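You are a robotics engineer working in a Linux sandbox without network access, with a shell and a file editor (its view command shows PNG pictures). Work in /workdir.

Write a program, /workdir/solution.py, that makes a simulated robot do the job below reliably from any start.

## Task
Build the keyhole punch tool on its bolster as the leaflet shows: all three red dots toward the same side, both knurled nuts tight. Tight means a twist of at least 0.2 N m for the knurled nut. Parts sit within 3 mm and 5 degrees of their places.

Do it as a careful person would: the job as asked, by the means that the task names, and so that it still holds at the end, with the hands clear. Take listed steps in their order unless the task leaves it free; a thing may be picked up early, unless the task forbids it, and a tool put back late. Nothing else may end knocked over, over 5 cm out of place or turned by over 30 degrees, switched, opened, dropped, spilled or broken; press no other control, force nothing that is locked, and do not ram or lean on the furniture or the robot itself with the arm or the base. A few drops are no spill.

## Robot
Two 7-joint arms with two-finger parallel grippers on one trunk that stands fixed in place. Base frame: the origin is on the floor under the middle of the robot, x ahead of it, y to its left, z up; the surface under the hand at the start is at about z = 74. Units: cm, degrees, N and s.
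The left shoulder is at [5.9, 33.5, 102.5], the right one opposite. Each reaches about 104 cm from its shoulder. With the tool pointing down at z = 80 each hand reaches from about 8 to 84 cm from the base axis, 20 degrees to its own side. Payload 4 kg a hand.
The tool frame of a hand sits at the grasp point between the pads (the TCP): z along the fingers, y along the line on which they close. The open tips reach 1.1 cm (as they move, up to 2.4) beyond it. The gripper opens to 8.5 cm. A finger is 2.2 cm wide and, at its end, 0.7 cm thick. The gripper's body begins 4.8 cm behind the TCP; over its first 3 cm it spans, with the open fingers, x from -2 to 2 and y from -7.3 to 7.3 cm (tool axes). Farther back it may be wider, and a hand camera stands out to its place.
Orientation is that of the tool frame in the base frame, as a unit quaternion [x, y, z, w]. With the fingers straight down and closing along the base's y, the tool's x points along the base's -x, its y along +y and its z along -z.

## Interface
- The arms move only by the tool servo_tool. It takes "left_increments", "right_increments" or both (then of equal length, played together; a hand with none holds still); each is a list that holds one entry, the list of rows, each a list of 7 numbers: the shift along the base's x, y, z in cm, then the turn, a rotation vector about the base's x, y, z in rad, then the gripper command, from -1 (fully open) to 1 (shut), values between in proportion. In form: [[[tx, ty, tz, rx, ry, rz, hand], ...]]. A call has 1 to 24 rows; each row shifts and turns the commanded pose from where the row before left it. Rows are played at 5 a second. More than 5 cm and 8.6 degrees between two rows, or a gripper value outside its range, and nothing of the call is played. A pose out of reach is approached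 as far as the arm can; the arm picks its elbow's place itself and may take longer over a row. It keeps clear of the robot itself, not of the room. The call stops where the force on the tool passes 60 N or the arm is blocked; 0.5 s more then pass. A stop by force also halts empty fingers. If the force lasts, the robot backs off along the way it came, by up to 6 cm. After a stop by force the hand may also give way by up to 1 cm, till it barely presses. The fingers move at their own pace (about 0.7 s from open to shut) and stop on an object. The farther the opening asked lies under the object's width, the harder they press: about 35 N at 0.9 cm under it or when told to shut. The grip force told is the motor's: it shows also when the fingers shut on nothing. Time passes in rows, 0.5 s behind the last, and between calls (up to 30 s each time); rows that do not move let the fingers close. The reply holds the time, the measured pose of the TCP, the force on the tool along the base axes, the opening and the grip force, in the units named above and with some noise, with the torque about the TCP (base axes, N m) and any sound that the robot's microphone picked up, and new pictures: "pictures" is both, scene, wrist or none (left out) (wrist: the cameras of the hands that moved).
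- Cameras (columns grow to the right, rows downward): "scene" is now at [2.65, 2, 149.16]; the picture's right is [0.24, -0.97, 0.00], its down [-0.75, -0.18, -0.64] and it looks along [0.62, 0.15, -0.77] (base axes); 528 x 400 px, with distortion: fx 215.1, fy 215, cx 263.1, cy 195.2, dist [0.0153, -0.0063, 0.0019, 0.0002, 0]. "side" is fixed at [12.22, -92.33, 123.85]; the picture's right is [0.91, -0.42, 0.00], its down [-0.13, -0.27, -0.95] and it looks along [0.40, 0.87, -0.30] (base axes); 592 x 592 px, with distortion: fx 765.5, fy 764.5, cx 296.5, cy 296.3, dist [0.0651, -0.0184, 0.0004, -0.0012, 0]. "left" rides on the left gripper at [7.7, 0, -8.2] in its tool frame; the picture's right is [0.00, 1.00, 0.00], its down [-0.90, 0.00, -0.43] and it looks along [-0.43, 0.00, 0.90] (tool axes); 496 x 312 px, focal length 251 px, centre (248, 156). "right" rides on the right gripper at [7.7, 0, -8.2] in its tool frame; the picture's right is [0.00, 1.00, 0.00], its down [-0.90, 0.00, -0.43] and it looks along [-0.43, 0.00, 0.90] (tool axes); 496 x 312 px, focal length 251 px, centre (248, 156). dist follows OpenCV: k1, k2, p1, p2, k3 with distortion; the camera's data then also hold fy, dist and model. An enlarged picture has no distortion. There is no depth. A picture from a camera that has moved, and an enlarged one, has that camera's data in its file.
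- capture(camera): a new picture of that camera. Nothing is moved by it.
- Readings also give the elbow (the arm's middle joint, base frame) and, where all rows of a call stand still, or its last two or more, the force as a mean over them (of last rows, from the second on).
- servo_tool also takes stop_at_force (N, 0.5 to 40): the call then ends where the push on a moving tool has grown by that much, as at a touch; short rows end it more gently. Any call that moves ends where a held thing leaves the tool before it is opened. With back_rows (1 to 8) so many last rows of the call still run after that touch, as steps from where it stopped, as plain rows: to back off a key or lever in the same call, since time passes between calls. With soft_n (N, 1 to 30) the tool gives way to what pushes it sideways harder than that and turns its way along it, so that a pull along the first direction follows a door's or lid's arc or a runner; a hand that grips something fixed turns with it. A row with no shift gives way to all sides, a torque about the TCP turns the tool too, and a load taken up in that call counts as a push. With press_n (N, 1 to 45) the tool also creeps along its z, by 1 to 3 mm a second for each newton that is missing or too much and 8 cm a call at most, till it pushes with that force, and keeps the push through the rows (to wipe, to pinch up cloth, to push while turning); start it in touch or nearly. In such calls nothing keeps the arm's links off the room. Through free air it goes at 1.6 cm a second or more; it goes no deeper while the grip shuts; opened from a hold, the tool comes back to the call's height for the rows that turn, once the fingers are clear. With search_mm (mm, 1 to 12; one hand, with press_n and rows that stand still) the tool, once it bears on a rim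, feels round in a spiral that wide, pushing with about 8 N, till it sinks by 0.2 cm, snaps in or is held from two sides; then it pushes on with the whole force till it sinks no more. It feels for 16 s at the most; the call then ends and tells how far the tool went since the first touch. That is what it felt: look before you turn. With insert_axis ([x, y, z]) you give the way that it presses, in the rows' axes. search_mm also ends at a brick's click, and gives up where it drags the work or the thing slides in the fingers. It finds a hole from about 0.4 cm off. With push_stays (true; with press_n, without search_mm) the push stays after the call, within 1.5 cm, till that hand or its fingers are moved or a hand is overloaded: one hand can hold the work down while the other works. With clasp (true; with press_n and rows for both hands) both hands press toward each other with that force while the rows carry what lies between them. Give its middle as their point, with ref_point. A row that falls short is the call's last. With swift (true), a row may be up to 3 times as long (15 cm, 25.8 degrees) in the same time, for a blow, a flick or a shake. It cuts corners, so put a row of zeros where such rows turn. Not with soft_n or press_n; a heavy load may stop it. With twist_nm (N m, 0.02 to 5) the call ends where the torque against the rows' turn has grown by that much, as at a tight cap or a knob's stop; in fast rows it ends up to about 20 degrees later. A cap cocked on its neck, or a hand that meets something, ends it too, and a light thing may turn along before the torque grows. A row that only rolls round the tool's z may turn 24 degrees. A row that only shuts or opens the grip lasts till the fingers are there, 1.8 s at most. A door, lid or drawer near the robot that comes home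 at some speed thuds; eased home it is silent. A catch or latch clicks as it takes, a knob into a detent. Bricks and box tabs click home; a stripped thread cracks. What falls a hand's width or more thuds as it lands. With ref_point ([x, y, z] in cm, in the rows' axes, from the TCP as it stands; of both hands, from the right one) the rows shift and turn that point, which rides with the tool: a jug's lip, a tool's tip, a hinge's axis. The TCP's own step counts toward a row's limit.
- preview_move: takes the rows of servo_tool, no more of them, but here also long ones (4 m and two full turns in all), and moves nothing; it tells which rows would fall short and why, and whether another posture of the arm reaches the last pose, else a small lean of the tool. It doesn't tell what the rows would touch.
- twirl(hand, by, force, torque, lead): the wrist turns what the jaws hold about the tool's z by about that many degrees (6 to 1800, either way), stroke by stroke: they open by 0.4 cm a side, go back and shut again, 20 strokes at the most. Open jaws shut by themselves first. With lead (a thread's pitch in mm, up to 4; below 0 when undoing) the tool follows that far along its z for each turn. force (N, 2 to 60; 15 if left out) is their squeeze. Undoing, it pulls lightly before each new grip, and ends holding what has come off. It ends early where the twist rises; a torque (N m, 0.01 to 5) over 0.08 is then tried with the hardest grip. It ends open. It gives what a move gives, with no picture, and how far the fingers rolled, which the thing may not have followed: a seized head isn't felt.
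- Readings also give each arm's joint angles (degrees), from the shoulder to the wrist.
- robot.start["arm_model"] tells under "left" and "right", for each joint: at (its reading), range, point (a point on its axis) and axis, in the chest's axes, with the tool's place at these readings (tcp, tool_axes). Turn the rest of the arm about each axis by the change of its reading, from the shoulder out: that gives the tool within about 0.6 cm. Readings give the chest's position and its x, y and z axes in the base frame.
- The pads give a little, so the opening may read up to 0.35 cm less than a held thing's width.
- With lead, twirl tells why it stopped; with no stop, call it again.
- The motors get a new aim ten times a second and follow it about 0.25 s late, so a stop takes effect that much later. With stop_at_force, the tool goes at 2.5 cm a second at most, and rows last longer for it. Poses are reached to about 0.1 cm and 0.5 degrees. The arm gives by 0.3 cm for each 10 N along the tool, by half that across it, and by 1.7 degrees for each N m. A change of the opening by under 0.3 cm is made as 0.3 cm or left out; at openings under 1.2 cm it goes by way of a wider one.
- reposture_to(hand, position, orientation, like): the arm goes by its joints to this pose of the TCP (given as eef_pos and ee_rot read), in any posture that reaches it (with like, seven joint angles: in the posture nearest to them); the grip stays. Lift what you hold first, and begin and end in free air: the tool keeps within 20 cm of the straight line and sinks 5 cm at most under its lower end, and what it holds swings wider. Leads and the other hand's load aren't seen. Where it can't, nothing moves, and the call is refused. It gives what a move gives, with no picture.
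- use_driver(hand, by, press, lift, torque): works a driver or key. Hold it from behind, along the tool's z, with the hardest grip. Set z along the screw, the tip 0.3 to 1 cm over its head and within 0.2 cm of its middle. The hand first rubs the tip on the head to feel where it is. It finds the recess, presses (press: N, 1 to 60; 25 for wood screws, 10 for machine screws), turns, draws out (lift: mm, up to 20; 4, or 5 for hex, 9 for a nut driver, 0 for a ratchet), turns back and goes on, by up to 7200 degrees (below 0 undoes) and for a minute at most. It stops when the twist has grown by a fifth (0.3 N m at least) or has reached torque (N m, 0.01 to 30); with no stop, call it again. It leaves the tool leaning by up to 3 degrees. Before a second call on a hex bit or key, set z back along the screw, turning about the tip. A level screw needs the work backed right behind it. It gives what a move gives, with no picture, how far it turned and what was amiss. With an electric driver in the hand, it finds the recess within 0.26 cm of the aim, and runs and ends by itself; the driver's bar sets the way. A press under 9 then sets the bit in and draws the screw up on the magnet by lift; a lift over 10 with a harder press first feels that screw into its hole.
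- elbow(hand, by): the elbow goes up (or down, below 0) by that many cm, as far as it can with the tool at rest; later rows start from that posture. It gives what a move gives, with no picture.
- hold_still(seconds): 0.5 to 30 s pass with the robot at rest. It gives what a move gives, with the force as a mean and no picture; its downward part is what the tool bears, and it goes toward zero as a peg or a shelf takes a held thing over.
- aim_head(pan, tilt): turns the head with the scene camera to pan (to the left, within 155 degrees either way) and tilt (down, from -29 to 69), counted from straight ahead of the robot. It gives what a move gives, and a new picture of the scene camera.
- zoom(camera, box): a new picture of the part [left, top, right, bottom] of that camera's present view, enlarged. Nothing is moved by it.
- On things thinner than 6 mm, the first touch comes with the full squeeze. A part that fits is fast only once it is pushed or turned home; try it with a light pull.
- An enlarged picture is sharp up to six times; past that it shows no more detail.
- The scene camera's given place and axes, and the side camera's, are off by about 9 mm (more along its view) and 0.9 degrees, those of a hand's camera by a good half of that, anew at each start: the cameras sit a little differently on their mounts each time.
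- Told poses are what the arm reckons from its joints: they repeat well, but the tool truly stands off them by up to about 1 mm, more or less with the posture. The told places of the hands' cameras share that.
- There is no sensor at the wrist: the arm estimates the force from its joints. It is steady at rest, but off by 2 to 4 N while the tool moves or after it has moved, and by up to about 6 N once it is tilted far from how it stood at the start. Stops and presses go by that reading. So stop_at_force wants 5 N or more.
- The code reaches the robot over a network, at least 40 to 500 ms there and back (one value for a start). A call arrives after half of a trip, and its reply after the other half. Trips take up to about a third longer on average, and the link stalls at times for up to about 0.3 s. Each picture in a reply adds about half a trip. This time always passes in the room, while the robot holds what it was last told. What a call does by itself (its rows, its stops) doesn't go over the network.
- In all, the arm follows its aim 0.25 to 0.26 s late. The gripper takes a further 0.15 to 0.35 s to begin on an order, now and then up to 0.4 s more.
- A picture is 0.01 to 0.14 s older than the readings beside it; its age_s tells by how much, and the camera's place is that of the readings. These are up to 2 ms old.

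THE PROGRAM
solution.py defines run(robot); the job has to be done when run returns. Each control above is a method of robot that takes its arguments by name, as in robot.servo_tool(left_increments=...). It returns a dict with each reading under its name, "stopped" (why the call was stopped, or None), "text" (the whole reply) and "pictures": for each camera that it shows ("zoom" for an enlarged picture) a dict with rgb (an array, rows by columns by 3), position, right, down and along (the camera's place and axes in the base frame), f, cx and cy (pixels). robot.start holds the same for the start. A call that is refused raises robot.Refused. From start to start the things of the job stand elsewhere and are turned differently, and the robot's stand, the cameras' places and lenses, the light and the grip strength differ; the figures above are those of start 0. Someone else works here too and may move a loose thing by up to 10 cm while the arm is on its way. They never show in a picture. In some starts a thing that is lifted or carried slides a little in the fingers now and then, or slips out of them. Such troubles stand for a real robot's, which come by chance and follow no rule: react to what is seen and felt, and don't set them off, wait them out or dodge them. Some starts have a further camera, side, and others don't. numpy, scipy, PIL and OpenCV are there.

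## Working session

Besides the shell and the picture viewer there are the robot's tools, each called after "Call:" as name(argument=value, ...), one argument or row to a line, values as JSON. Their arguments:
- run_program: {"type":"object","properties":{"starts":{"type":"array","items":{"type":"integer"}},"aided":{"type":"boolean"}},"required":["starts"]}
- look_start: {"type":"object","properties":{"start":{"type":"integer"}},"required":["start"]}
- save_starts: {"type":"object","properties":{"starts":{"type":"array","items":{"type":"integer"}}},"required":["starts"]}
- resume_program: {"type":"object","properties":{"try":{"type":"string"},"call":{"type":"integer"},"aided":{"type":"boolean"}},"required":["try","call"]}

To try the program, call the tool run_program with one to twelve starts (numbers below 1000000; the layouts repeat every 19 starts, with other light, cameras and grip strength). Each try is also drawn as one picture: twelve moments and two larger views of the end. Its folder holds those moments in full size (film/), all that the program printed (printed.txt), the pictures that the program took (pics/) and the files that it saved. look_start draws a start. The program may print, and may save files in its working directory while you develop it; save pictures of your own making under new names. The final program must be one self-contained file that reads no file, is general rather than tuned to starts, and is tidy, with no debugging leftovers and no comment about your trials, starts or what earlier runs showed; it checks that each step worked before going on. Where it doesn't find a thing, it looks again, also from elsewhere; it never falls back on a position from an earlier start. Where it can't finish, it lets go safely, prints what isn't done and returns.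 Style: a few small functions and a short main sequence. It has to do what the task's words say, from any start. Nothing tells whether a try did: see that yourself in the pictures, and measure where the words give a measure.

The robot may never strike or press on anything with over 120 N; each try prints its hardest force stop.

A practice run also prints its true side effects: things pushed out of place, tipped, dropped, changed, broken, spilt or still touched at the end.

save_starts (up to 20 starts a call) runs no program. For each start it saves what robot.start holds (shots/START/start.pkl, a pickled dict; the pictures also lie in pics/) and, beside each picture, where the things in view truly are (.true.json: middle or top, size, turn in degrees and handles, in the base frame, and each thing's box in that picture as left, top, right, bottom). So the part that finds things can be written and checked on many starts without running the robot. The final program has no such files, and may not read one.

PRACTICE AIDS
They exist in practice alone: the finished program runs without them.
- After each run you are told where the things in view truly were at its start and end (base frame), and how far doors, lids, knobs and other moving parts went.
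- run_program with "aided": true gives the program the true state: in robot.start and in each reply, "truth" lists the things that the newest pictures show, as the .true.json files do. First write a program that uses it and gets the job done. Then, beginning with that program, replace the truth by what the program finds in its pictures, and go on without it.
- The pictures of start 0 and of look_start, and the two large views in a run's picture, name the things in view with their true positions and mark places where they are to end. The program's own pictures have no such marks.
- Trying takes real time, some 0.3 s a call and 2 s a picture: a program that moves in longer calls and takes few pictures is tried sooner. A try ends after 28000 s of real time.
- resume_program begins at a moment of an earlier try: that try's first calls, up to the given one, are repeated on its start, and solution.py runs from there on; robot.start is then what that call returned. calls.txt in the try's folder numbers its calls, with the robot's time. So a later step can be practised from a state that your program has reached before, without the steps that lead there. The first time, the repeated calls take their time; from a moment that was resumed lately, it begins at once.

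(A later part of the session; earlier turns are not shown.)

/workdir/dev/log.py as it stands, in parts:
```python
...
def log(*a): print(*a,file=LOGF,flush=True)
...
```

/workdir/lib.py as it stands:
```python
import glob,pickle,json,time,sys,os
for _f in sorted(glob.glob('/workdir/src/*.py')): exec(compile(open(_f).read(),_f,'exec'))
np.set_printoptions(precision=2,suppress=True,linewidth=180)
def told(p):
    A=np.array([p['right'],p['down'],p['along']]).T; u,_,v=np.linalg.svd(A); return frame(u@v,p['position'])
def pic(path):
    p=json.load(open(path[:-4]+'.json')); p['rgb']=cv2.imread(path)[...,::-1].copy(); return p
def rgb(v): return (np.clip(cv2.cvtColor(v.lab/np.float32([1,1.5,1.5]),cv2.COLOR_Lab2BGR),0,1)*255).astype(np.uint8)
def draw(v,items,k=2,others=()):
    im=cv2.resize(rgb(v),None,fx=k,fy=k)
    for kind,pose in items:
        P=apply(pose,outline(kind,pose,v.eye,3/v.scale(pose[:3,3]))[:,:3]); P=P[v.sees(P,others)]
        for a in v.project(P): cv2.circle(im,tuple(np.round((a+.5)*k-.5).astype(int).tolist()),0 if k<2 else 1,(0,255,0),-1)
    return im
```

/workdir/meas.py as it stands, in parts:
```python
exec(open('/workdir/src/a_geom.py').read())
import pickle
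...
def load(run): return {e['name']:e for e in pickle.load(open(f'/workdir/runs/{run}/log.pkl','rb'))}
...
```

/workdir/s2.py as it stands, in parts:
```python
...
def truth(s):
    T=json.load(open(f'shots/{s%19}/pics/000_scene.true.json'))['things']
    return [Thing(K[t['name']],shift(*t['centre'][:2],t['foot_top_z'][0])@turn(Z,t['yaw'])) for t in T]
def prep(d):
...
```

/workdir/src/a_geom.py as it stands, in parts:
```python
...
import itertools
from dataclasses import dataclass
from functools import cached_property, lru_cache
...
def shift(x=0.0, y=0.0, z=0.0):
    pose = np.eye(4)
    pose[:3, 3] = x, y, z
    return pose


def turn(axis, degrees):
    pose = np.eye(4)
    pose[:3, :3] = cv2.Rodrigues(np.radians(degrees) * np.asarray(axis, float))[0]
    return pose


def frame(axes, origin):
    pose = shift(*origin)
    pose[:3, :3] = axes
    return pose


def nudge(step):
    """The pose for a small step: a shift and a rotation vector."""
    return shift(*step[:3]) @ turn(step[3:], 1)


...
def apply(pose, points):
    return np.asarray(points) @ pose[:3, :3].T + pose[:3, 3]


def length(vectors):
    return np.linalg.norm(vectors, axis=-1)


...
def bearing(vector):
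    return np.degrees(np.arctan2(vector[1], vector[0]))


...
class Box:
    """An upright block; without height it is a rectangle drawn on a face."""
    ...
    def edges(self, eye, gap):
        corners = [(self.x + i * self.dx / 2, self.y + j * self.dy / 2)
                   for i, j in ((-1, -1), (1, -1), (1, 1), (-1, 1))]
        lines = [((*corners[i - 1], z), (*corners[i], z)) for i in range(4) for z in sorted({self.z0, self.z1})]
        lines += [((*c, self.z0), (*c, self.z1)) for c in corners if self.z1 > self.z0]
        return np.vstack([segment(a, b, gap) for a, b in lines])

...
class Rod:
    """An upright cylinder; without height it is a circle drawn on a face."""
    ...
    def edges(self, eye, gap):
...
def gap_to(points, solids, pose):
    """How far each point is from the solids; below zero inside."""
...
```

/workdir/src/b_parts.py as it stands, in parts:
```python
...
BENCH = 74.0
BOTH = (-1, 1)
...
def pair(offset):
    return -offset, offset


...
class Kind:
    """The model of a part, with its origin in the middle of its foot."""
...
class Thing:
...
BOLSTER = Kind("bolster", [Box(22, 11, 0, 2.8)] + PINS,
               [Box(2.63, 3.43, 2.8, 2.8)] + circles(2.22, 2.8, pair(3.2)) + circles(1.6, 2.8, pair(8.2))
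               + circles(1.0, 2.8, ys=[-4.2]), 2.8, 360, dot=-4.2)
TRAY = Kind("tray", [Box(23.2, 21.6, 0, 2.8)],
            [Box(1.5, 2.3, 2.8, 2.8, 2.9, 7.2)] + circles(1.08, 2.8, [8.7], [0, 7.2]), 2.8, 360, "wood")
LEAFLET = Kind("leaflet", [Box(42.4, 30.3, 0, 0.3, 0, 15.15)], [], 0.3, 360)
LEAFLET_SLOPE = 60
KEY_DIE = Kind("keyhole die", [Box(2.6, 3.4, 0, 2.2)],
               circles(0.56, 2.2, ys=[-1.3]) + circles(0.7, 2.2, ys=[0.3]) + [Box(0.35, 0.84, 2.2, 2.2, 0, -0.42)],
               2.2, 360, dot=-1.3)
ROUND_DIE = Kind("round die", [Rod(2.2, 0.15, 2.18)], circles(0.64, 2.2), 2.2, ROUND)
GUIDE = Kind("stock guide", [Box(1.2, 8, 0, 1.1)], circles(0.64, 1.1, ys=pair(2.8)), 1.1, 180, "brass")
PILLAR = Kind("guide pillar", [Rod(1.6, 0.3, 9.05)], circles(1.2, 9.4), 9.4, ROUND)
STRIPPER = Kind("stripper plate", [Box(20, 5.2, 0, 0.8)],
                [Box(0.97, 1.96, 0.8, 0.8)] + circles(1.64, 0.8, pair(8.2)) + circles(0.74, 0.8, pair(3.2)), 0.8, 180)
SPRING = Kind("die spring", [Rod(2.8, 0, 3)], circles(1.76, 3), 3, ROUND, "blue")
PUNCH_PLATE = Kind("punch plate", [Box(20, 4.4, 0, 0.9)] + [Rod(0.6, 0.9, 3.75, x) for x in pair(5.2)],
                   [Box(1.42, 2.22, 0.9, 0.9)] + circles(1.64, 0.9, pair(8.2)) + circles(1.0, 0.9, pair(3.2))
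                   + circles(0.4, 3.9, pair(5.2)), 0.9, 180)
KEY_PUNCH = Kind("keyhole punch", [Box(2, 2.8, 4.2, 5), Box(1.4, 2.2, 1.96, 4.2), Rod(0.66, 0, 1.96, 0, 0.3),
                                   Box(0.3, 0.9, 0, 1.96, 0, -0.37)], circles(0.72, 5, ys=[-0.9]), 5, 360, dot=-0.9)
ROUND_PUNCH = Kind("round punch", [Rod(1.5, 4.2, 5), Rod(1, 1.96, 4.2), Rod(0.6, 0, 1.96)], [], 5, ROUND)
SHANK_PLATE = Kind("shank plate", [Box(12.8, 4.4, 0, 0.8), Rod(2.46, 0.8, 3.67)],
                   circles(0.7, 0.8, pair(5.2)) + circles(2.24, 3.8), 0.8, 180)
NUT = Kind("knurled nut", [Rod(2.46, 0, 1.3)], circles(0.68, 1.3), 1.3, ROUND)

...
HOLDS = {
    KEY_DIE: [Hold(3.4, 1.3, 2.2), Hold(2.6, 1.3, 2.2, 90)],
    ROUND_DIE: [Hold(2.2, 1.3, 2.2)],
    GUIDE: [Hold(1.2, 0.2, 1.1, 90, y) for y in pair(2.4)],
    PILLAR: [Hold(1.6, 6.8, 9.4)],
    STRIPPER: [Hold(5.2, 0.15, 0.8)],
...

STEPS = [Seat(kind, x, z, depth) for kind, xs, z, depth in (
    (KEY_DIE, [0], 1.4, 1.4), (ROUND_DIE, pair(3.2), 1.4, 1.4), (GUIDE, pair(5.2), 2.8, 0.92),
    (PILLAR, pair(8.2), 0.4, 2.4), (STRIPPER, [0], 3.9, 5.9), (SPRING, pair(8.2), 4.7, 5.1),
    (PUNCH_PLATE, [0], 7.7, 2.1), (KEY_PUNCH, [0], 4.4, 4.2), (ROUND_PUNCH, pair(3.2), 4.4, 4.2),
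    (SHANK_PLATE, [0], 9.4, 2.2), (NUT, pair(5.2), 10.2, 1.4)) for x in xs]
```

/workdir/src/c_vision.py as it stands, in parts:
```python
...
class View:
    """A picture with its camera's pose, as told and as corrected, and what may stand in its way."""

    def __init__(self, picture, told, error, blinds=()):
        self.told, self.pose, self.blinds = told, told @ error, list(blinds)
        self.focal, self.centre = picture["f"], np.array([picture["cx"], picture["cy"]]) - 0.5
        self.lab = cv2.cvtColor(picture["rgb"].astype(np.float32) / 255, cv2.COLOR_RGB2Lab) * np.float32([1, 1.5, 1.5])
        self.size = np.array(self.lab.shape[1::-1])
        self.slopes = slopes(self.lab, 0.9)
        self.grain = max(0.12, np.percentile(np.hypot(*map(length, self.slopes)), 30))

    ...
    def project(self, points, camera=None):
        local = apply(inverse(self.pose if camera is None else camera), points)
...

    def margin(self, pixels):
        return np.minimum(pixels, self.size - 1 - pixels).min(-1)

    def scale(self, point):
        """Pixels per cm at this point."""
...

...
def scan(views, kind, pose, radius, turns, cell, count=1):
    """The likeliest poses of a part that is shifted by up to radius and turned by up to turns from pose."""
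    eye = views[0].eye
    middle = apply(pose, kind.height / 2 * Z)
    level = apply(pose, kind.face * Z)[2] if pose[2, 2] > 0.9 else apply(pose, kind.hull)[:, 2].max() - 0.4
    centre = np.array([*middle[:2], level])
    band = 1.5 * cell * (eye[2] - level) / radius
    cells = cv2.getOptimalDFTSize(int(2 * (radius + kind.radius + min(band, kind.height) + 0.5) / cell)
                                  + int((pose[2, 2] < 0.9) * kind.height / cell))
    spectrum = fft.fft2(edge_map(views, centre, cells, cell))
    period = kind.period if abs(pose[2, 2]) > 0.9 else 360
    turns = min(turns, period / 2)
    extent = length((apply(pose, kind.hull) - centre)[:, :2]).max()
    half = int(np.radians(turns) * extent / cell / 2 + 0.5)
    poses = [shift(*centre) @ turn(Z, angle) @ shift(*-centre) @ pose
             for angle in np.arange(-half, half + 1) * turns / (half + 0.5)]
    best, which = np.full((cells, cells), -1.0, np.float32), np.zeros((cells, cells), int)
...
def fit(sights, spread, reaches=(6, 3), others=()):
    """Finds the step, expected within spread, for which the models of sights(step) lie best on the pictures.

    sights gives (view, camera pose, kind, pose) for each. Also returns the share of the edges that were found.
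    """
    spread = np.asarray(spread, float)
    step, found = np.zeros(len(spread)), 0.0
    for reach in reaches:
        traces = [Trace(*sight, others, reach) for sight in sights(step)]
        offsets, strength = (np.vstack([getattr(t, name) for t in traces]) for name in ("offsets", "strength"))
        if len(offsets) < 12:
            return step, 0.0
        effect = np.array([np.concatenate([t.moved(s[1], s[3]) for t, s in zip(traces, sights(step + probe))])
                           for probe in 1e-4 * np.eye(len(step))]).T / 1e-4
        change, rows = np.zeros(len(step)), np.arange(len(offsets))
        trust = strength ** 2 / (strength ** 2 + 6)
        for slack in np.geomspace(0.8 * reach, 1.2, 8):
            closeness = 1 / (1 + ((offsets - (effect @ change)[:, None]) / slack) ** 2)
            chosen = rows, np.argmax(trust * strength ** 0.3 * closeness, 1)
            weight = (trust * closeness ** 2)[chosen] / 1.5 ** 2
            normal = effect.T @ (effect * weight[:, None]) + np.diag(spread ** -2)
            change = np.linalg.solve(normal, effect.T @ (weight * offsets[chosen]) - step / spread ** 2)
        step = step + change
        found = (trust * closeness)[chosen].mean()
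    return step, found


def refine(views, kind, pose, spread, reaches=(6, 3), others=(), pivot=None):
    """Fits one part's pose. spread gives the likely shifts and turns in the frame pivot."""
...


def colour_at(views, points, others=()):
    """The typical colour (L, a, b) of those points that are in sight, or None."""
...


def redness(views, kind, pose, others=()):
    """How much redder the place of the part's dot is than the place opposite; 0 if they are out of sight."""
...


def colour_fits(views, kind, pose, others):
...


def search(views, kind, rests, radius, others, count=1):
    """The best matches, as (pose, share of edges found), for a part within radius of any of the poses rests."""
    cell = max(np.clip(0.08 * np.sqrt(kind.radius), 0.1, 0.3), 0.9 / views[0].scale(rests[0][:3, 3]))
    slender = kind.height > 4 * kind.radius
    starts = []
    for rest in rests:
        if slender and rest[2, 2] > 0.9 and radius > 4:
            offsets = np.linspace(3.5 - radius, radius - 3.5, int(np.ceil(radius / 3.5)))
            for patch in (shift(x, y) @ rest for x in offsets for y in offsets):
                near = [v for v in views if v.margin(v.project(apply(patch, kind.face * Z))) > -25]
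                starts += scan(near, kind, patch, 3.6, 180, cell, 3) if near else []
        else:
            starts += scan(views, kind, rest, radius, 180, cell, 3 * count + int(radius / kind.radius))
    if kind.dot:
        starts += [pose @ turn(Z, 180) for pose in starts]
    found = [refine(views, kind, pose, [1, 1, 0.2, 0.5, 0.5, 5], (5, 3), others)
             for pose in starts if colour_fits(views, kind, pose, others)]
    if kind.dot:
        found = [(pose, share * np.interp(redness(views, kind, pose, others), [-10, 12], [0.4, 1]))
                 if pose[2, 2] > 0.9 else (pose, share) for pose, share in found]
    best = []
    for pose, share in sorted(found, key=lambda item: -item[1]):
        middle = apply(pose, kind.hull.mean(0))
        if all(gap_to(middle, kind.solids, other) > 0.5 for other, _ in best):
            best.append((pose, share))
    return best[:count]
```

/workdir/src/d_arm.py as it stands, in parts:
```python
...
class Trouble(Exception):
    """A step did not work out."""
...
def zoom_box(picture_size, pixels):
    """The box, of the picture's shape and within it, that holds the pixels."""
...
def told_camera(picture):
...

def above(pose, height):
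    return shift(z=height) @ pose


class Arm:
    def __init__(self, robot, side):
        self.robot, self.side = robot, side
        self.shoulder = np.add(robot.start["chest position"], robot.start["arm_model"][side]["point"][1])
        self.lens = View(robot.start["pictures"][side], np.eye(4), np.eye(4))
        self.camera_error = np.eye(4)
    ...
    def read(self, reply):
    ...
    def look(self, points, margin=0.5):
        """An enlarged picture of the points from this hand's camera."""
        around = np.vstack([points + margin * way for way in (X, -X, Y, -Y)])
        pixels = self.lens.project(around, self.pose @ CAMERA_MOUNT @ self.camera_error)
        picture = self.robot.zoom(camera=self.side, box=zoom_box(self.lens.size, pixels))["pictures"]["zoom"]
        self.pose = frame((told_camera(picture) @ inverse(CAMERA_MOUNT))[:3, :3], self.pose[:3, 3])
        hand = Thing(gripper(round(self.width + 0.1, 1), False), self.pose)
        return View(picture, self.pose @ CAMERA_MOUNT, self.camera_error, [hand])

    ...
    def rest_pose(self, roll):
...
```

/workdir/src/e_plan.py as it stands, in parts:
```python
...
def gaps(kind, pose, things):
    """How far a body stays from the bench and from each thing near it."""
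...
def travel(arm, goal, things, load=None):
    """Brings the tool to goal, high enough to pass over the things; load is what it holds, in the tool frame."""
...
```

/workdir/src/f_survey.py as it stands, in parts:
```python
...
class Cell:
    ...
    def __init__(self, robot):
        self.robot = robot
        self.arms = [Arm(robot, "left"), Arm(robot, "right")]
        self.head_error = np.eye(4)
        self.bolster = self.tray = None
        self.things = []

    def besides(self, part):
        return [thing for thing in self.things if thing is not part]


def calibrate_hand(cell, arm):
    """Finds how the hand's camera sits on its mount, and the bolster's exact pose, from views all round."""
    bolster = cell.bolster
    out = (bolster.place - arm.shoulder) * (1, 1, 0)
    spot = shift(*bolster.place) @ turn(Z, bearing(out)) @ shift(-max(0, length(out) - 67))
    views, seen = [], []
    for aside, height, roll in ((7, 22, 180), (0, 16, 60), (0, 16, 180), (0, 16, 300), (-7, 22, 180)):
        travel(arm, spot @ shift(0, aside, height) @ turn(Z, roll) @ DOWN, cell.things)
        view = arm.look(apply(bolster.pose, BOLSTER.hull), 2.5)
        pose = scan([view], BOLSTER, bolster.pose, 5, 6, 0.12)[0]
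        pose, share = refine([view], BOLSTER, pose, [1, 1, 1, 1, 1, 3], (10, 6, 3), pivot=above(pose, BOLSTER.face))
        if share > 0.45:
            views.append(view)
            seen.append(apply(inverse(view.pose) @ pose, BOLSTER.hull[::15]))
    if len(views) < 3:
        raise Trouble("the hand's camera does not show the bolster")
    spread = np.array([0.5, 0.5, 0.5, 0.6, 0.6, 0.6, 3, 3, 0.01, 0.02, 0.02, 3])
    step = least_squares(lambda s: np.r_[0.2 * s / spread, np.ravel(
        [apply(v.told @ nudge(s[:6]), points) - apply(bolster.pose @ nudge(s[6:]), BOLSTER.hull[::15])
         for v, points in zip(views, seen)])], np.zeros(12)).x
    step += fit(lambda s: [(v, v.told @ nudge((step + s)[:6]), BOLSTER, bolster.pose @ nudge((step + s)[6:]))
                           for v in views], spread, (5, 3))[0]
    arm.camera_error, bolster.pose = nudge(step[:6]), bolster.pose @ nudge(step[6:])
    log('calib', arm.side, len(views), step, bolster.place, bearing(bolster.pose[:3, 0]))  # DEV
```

View /workdir/pics/m.png

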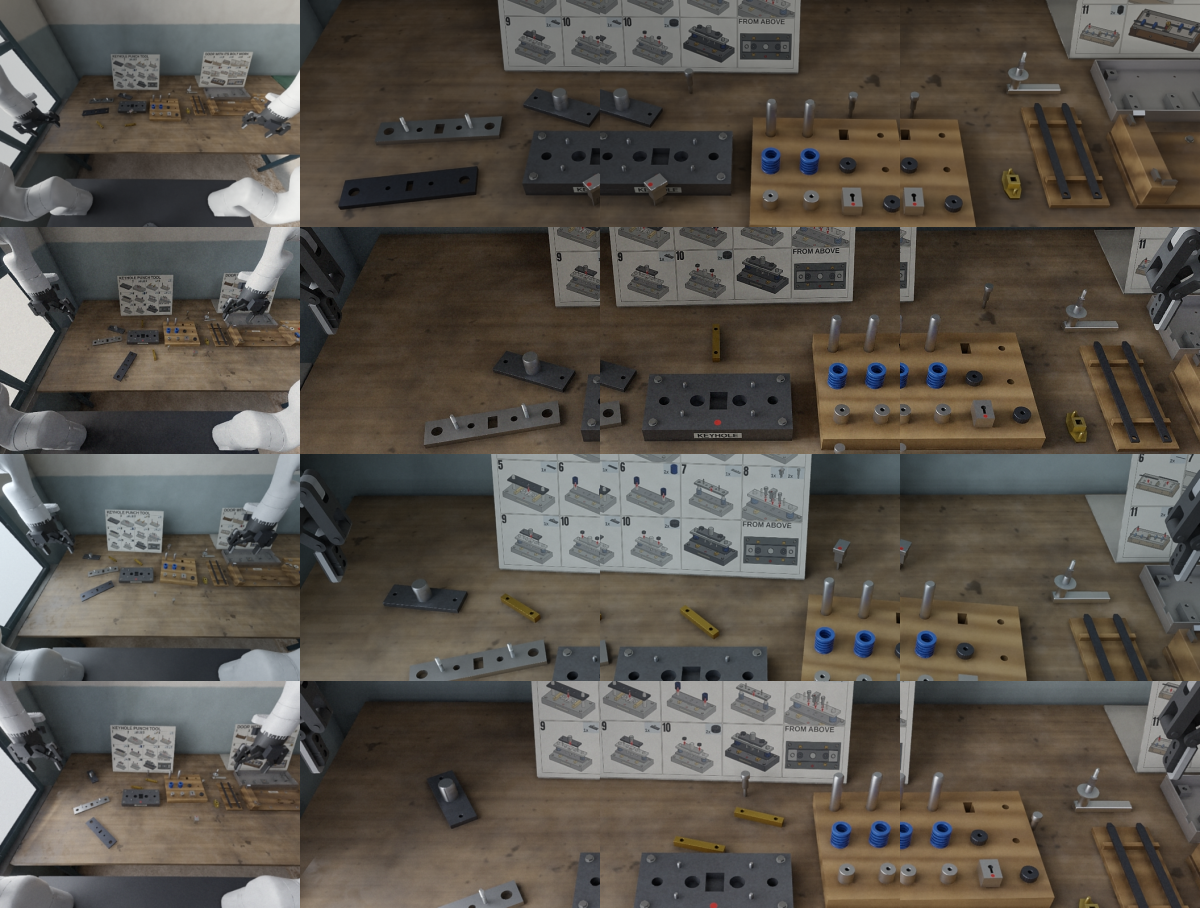

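```bash
cd /workdir; python3 - <<'E'
s=open('src/c_vision.py').read()
a=s.index("        self.focal, self.centre ="); b=s.index("        self.size =")
s=s[:a]+'''        image = picture["rgb"].astype(np.float32) / 255
        image = cv2.resize(image, None, fx=1 / shrink, fy=1 / shrink, interpolation=cv2.INTER_AREA)
        self.focal, self.centre = picture["f"] / shrink, np.array([picture["cx"], picture["cy"]]) / shrink - 0.5
        self.lab = cv2.cvtColor(image, cv2.COLOR_RGB2Lab) * np.float32([1, 1.5, 1.5])
'''+s[b:]
s=s.replace("error, blinds=()):","error, blinds=(), shrink=1):")
s=s.replace("        trust = strength ** 2 / (strength ** 2 + 6)\n","        trust = strength ** 2 / (strength ** 2 + 6)\n        worth = np.concatenate([np.full(len(t.points), 15 / max(30, len(t.points))) for t in traces])\n")
s=s.replace("weight = (trust * closeness ** 2)[chosen] / 1.5 ** 2","weight = (trust * closeness ** 2)[chosen] * worth")
a=s.index("def search(")
s=s[:a]+'''def rough_matches(views, kind, rest, radius):
    """Poses within radius of the pose rest in which the part might be."""
    cell = max(np.clip(0.08 * np.sqrt(kind.radius), 0.1, 0.3), 0.9 / views[0].scale(rest[:3, 3]))
    if kind.height > 4 * kind.radius and upright(rest) and radius > 4:
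        offsets = np.linspace(3.5 - radius, radius - 3.5, int(np.ceil(radius / 3.5)))
        poses = []
        for patch in (shift(x, y) @ rest for x in offsets for y in offsets):
            near = [v for v in views if v.margin(v.project(apply(patch, kind.face * Z))) > -25]
            poses += scan(near, kind, patch, 3.6, 180, cell, 3) if near else []
    else:
        poses = scan(views, kind, rest, radius, 180, cell, 6 + int(radius / kind.radius))
    return poses + [pose @ turn(Z, 180) for pose in poses if kind.dot]


def judge(views, kind, pose, others, reaches=(5, 3), spread=(1, 1, 0.05, 0.2, 0.2, 5)):
    """Fits a part that rests near pose. Returns its pose and, from 0 to 1, how well edges and colours agree."""
    if not colour_fits(views, kind, pose, others):
        return pose, 0.0
    pose, share = refine(views, kind, pose, spread, reaches, others)
    if kind.dot and upright(pose):
        share *= np.interp(redness(views, kind, pose, others), [-10, 12], [0.3, 1])
    return pose, share


def best_of(matches):
    return max(matches, key=lambda match: match[1])
'''
s=s.replace("pose[2, 2] > 0.9","upright(pose)").replace("(pose[2, 2] < 0.9)","(not upright(pose))")
open('src/c_vision.py','w').write(s)
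s=open('src/a_geom.py').read()
s=s.replace('''def length(''','''def above(pose, height):
    return shift(z=height) @ pose


def upright(pose):
    return pose[2, 2] > 0.9


def length(''')
open('src/a_geom.py','w').write(s)
s=open('src/d_arm.py').read()
s=s.replace('''def above(pose, height):
    return shift(z=height) @ pose


''','')
s=s.replace("        self.pose = frame((told_camera(picture)","        self.aim = self.pose = frame((told_camera(picture)").replace("self.camera_error, [hand])",'self.camera_error, [hand], 1 + (picture["f"] > 800))')
open('src/d_arm.py','w').write(s)
s=open('src/b_parts.py').read()
s=s.replace("[Box(42.4, 30.3, 0, 0.3, 0, 15.15)]","[Box(42.4, 30.3, -12, 0.3, 0, 15.15)]")
s=s.replace("(NUT, pair(5.2), 10.2, 1.4))","(NUT, pair(5.2), 10.2 + THREAD, 1.4 - THREAD))").replace("STEPS = [","THREAD, PITCH = 0.45, 0.1\nSTEPS = [")
s=s.replace("Rod(2.2, 0.15, 2.18)","Rod(2.18, 0.15, 2.18)").replace("Rod(2.8, 0, 3)","Rod(2.77, 0, 3)").replace("Rod(1.5, 4.2, 5)","Rod(1.47, 4.2, 5)").replace("Box(2, 2.8, 4.2, 5)","Box(1.97, 2.76, 4.2, 5)").replace("Rod(2.46, 0, 1.3)","Rod(2.44, 0.15, 1.28)")
s+='''TRAY_HOLES = {PILLAR: [(-8.7, 7.2), (-2.9, 7.2)], KEY_PUNCH: [(2.9, 7.2)], ROUND_PUNCH: [(8.7, 0), (8.7, 7.2)]}
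'''
open('src/b_parts.py','w').write(s)
s=open('src/f_survey.py').read()
s=s.replace('''def calibrate_hand''','''    def loose(self, kind=None):
        return [t for t in self.things if t.kind in HOLDS and not t.fitted and kind in (None, t.kind)]

    def seat_pose(self, seat):
        return self.bolster.pose @ shift(seat.x, 0, seat.z)


def make_way(cell, arm=None):
    """Sends all arms but this one to rest."""
    for other in cell.arms:
        if other is not arm and length((other.aim - other.rest_pose(180))[:3, 3]) > 3:
            travel(other, other.rest_pose(180), cell.things)


def overview(cell):
    """The head camera's whole view, and enlarged views that together cover the bench."""
    make_way(cell)
    picture = cell.robot.aim_head(pan=0, tilt=50)["pictures"]["scene"]
    whole, tiles = View(picture, told_camera(picture), cell.head_error), []
    for x, y in itertools.product((42, 80), (-40, 0, 40)):
        box = zoom_box(whole.size, whole.project([(x, y + side * 25, BENCH + 1) for side in BOTH]))
        picture = cell.robot.zoom(camera="scene", box=box)["pictures"]["zoom"]
        tiles.append(View(picture, told_camera(picture), cell.head_error))
    return whole, tiles


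def find_fixture(views, kind, rest, radius):
    pose, share = best_of(judge(views, kind, pose, [], (8, 5, 3), (1, 1, 1, 1, 1, 5))
                          for pose in rough_matches(views, kind, rest, radius))
    if share < 0.5:
        raise Trouble(f"the {kind.name} is not to be seen")
    if kind is BOLSTER and redness(views, kind, pose) < 6 and pose[0, 1] < 0:
        pose = pose @ turn(Z, 180)
    eye = views[0].eye
    place = eye + (pose[:3, 3] - eye) * (BENCH - eye[2]) / (pose[2, 3] - eye[2])
    return Thing(kind, shift(*place) @ turn(Z, bearing(pose[:3, 0])))


def find_leaflet(view, bolster):
    """The sloping board behind the bolster."""
    guesses = (shift(*bolster.place) @ shift(x, y) @ turn(Z, -90) @ turn(X, LEAFLET_SLOPE)
               for x in range(14, 36, 4) for y in range(-16, 17, 4))
    face = Kind("page", [], [replace(LEAFLET.solids[0], z0=LEAFLET.face)], LEAFLET.face, 360)
    face.radius = LEAFLET.radius
    return Thing(LEAFLET, best_of(refine([view], face, pose, [4, 4, 0.3, 0.5, 0.5, 4], (8, 5, 3)) for pose in guesses)[0])


def calibrate_head(cell, views):
    """Corrects the head camera's pose by the bolster, which the hands have measured."""
    true = cell.bolster.pose
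    seen = refine(views, BOLSTER, scan(views, BOLSTER, true, 6, 4, 0.2)[0], [1, 1, 1.5, 1, 1, 5], (8, 5, 3))[0]
    view, points, spread = views[0], BOLSTER.hull[::15], np.array([0.6, 0.6, 1, 0.6, 0.6, 0.6])
    step = least_squares(lambda s: np.r_[s / spread, np.ravel(
        view.project(apply(true, points), view.told @ nudge(s)) - view.project(apply(seen, points)))], np.zeros(6)).x
    cell.head_error = nudge(step)


def calibrate_hand''').replace("thing is not part]\n\n\n","thing is not part]\n\n")
s+='''

def sockets(cell, kind):
    """The poses in which the part stands in a hole of the tray."""
    return [cell.tray.pose @ shift(x, y, 0.3) for x, y in TRAY_HOLES.get(kind, [])]


def plausible(cell, views, kind, pose):
    """Whether a part could rest there: clear of the other things, and on wood or on the bolster."""
    if gaps(kind, pose, cell.things).min() < -0.45:
        return False
    hull = apply(pose, kind.hull)
    under = np.r_[hull.mean(0)[:2], hull[:, 2].min()]
    if any(gap_to(hull.mean(0), thing.kind.solids, thing.pose) < 0.2 for thing in cell.things):
        return False
    if under[2] > BENCH + 1:
        return any(gap_to(under - Z, base.kind.solids, base.pose) < 0 for base in (cell.tray, cell.bolster))
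    ring = under + Rod(2 * kind.radius + 1, 0, 0).edges(Z, 0.3)[:, :3]
    colour = colour_at(views, ring, cell.things + [Thing(kind, pose)])
    return colour is None or colour[2] > 4


def matches(cell, views, kind):
    """Where a part of this kind is seen, best match first."""
    rests = [(shift(58, 0, BENCH), 60)] + [(above(base.pose, 2.8), 12) for base in (cell.tray, cell.bolster)]
    rough = [pose for rest, radius in rests for pose in rough_matches(views, kind, rest, radius)]
    found = [judge(views, kind, pose, cell.things) for pose in rough if plausible(cell, views, kind, pose)]
    holes = sockets(cell, kind) + [cell.seat_pose(s) for s in STEPS if s.kind is PILLAR and kind is ROUND_PUNCH]
    for hole in holes + [hole @ turn(Z, 180) for hole in holes if kind.dot]:
        pose, share = judge(views, kind, hole, cell.things, spread=(0.2, 0.2, 0.05, 0.5, 0.5, 1))
        found.append((pose, share * (1.5 if kind is PILLAR else 1)))
    found = [(pose, share * 0.7 ** sum(length(pose[:3, 3] - spot) < 1 for spot in cell.misses)) for pose, share in found]
    return sorted(found, key=lambda match: -match[1])


def take_stock(cell, views):
    """Looks for all parts whose places are not known."""
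    for kind in (PILLAR, SPRING, KEY_DIE, NUT, ROUND_DIE, PUNCH_PLATE, STRIPPER, SHANK_PLATE, GUIDE, KEY_PUNCH, ROUND_PUNCH):
        missing = sum(seat.kind is kind for seat in STEPS) - sum(thing.kind is kind for thing in cell.things)
        for pose, share in matches(cell, views, kind) if missing else []:
            top = apply(pose, (kind.face - 0.3) * Z)
            if missing and share > 0.45 and all(gap_to(top, t.kind.solids, t.pose) > 0.4 for t in cell.things):
                cell.things.append(Thing(kind, pose))
                missing -= 1
                log('found', kind.name, pose[:3, 3], round(bearing(pose[:3, 0])), round(share, 2))  # DEV
'''
s=s.replace("        self.things = []\n","        self.things = []\n        self.misses = []\n")
open('src/f_survey.py','w').write(s)
E
sed -i 's/^from dataclasses import dataclass/from dataclasses import dataclass, replace/' src/a_geom.py
echo "def log(*a): pass
def snap(*a): pass" >> lib.py
cat > s4.py <<'E'
from s2 import *
class C(Cell):
    def __init__(s): s.things=[]; s.misses=[]; s.head_error=np.eye(4)
for d in sorted(glob.glob('runs/00[67]*'))[int(sys.argv[1])::2]:
    s,V,TT,big,err=prep(d); t0=time.time(); out=f'{s}:'
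    p=pickle.load(open(d+'/survey.pkl','rb'))['pics'][0]
    for v in V: v.pose=v.told
    c=C(); b=find_fixture(V,BOLSTER,shift(58,0,BENCH),30); out+=f' bol{length(b.place-big[-1].place):.1f}/{bearing(b.pose[:3,0]):.0f}'
    c.bolster=big[-1]; calibrate_head(c,V)
    for v in V: v.pose=v.told@c.head_error
    lf=find_leaflet(View(p,told(p),c.head_error),c.bolster); out+=f' lf{(lf.place-c.bolster.place)[:2].round()}{bearing(lf.pose[:3,0]):.0f}'
    c.tray=find_fixture(V,TRAY,shift(58,0,BENCH),45); out+=f' tray{length(c.tray.place-big[-2].place):.1f}/{bearing(c.tray.pose[:3,0]):.0f}'
    c.things=[c.bolster,c.tray,lf]; worst=0
    for kind in (PILLAR, SPRING, KEY_DIE, NUT, ROUND_DIE, PUNCH_PLATE, STRIPPER, SHANK_PLATE, GUIDE, KEY_PUNCH, ROUND_PUNCH):
        n=sum(q.kind is kind for q in STEPS); R=[]
        tr=[t.place for t in TT if t.kind is kind]+[apply(big[-2].pose,[2.9,0,2.8])]*(kind is NUT)
        for pose,sh in matches(c,V,kind):
            if len(R)<=n and all(gap_to(apply(pose,(kind.face-.3)*Z),t.kind.solids,t.pose)>.4 for t in c.things):
                e=min(length(pose[:3,3]-t) for t in tr); R.append(f'{sh*100:.0f}'+('' if e<1 else 'x'+(str(pose[:3,3].round().astype(int)) if sh>.55 else '')))
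                if len(R)<=n: c.things.append(Thing(kind,pose)); worst=max(worst,e)
        out+=f' {kind.name.split()[0][:2]}{kind.name.split()[-1][:2]} '+','.join(R)
    print(out,'worst',round(worst,1),'t',round(time.time()-t0),flush=True)
E
export OMP_NUM_THREADS=1; python3 s4.py 0 > /tmp/a & python3 s4.py 1 > /tmp/b; wait; cat /tmp/a /tmp/b
```

```text
0: bol1.1/-90 lf[23. -1.]-91 tray0.0/-91 gupi 94,77,45x disp 86,85,39x kedi 79,32x knnu 78,78,54x rodi 75,72,43x pupl 83,35x stpl 92,36x shpl 76,38x stgu 90,82,40x kepu 62,31x ropu 71,56,38x worst 0.1 t 51
17: bol1.5/-90 lf[25. -2.]-91 tray0.1/-87 gupi 88,67,42x disp 85,82,38x kedi 81,31x knnu 80,78,55x[ 60 -14  77] rodi 79,78,44x pupl 80,38x stpl 94,33x shpl 83,32x stgu 89,86,23x kepu 56,27x ropu 74,61,60x[56 -4 77] worst 0.2 t 49
10: bol1.6/-91 lf[24. -1.]-95 tray0.2/-91 gupi 94,73,48x disp 84,82,41x kedi 84,30x knnu 80,76,61x[ 57 -12  77] rodi 82,77,43x pupl 71,29x stpl 93,33x shpl 77,32x stgu 79,69,50x kepu 71,27x ropu 70,66,46x worst 0.1 t 49
12: bol1.1/-90 lf[26.  2.]-91 tray0.0/-90 gupi 81,69,42x disp 81,81,37x kedi 79,32x knnu 75,73,63x[ 55 -14  77] rodi 82,81,46x pupl 75,31x stpl 93,36x shpl 76,31x stgu 76,70,0x kepu 63,24x ropu 60,58,49x worst 0.1 t 55
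2: bol0.1/-90 lf[21. -4.]-89 tray0.0/-88 gupi 71,66,40x disp 82,80,39x kedi 85,31x knnu 82,75,60x[ 55 -30  77] rodi 84,83,47x pupl 83,36x stpl 93,39x shpl 79,30x stgu 80,76,22x kepu 60,26x ropu 67,63,49x worst 0.1 t 48
36: bol2.5/-90 lf[25. -2.]-91 tray0.1/-86 gupi 90,65,42x disp 82,81,41x kedi 80,31x knnu 75,71,52x rodi 77,75,38x pupl 75,39x stpl 93,30x shpl 75,32x stgu 87,82,22x kepu 58,24x ropu 67,60,57x[56 -4 77] worst 0.1 t 53
6: bol1.9/-90 lf[22.  5.]-85 tray0.1/-92 gupi 85,77,43x disp 87,86,42x kedi 83,37x knnu 83,82,54x rodi 84,81,53x pupl 87,47x stpl 95,36x shpl 83,31x stgu 89,88,0x kepu 74,28x ropu 59,59,57x[54 12 77] worst 0.2 t 46
9: bol2.1/-90 lf[24. -0.]-92 tray0.1/-88 gupi 85,65,44x disp 83,81,38x kedi 81,33x knnu 76,76,52x rodi 77,76,43x pupl 78,26x stpl 89,32x shpl 71,28x stgu 81,80,0x kepu 59,23x ropu 64,60,45x worst 0.3 t 45
13: bol2.1/-91 lf[21. -7.]-89 tray0.0/-90 gupi 70,56,33x disp 85,83,38x kedi 81,27x knnu 79,76,52x rodi 80,79,39x pupl 78,34x stpl 77,37x shpl 76,39x stgu 88,87,31x kepu 62,25x ropu 62,55,50x worst 0.1 t 47
1: bol2.3/-90 lf[25. -2.]-89 tray0.1/-90 gupi 80,68,39x disp 86,85,36x kedi 76,30x knnu 75,70,51x rodi 76,72,37x pupl 75,36x stpl 89,26x shpl 67,30x stgu 86,84,37x kepu 55,23x ropu 60,56,42x worst 0.2 t 48
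11: bol1.8/-90 lf[24. -0.]-92 tray0.1/-88 gupi 86,70,49x disp 85,83,40x kedi 84,32x knnu 81,79,57x[ 57 -27  77] rodi 82,80,47x pupl 80,42x stpl 88,35x shpl 86,28x stgu 85,80,0x kepu 59,25x ropu 55,47,43x worst 0.2 t 49Traceback (most recent call last):
  File "/workdir/s4.py", line 8, in <module>
    c=C(); b=find_fixture(V,BOLSTER,shift(58,0,BENCH),30); out+=f' bol{length(b.place-big[-1].place):.1f}/{bearing(b.pose[:3,0]):.0f}'
             ~~~~~~~~~~~~^^^^^^^^^^^^^^^^^^^^^^^^^^^^^^^^
  File "/workdir/src/f_survey.py", line 50, in find_fixture
    raise Trouble(f"the {kind.name} is not to be seen")
lib.Trouble: the bolster is not to be seen
```

```bash
cd /workdir; cat > t6.py <<'E'
from s2 import *
s,V,TT,big,err=prep('runs/007_start19')
b=big[-1]
for v in V: v.pose=v.told
for p in rough_matches(V,BOLSTER,shift(58,0,BENCH),30)[:8]: print(p[:3,3]-b.place,round(bearing(p[:3,0])),colour_fits(V,BOLSTER,p,[]),round(refine(V,BOLSTER,p,(1,1,1,1,1,5),(8,5,3))[1],2))
# colour statistics over all start pictures
for s in range(20):
    st=pickle.load(open(f'shots/{s}/start.pkl','rb')); out=f'{s}'
    TT=truth(s)
    for c in('scene','left','right'):
        p=st['pictures'][c]; v=View(p,told(p),np.eye(4))
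        g=colour_at([v],np.vstack([apply(t.pose,[[x,0,t.kind.face] for x in(-6.5,-4.3,-2,2,4.3,6.5)]) for t in TT if t.kind in(STRIPPER,PUNCH_PLATE)]))
        w=colour_at([v],np.array([[x,y,74.] for x in range(36,70,3) for y in range(-40,45,3)]))
        out+=f' | {None if g is None else g.round().astype(int)} {w.round().astype(int)}'
    print(out)
E
python3 t6.py
```

```text
[-1.28 -1.03 -0.01] -91 True 0.78
[-10.82 -26.28  -0.01] 88 False 0.37
[ -3.52 -26.56  -0.01] 88 False 0.25
[-1.28 -4.12 -0.01] -91 True 0.46
[ -1.28 -26.56  -0.01] 88 False 0.32
[ -5.49 -43.11  -0.01] 179 False 0.26
[ -6.61 -26.56  -0.01] 88 False 0.3
[ -3.52 -43.11  -0.01] 179 False 0.25
0 | [14  0 -2] [36  3 11] | [19  1 -6] [42  3  9] | None [43  1  9]
1 | [29  1  1] [41  3 12] | [39  0 -2] [37  2  9] | [ 60  -1 -10] [46  1  9]
2 | [43  0 -3] [51  3 14] | [41  1 -5] [45  2 10] | None [50  4 12]
3 | [56  2  5] [51  3 10] | [72  0 -3] [54  3 11] | None [46  4 13]
4 | [46  0  1] [43  1  9] | [54 -1 -6] [46  1  9] | [45 -2 -4] [49  1 10]
5 | [45  1 -3] [43  4 12] | [56  1 -4] [43  3 10] | None [46  3 12]
6 | [39  2 -3] [45  4 11] | [59  1 -4] [55  4 12] | None [48  4 12]
7 | [19  1 -3] [40  3 11] | [20  0 -5] [35  3  9] | [41  0 -9] [41  2 10]
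8 | [45  2  4] [46  5 15] | [53  0  0] [53  4 17] | [45  1  4] [48  6 18]
9 | [44  1  0] [45  3 11] | [69  0 -3] [49  3 10] | None [44  4 11]
10 | [28 -1 -2] [42  2 13] | [52  0 -2] [46  3 15] | None [46  3 15]
11 | [39  1 -4] [55  3 13] | [46 -1 -4] [56  3 12] | None [48  4 12]
12 | [25  2  0] [31  4 10] | [48  0 -6] [42  3  8] | None [40  3  7]
13 | [28  0  0] [55  2 14] | [68  1  0] [53  4 15] | None [48  1 12]
14 | [39  0 -1] [49  2 11] | [53 -1 -4] [49  1  9] | None [50  2 11]
15 | [67  0 -2] [56  3 15] | [63 -1 -2] [50  2 12] | None [44  3 13]
16 | [47  1 -1] [54  4 15] | [45  0 -6] [49  2 11] | None [48  2 11]
17 | [60  0 -3] [50  3 13] | [68  1 -2] [48  4 13] | None [44  4 12]
18 | [50  1 -2] [50  4 12] | [91 -1 -4] [50  1  9] | None [45  3 11]Traceback (most recent call last):
  File "/workdir/t6.py", line 8, in <module>
    st=pickle.load(open(f'shots/{s}/start.pkl','rb')); out=f'{s}'
                   ~~~~^^^^^^^^^^^^^^^^^^^^^^^^^^^^^
FileNotFoundError: [Errno 2] No such file or directory: 'shots/19/start.pkl'
```

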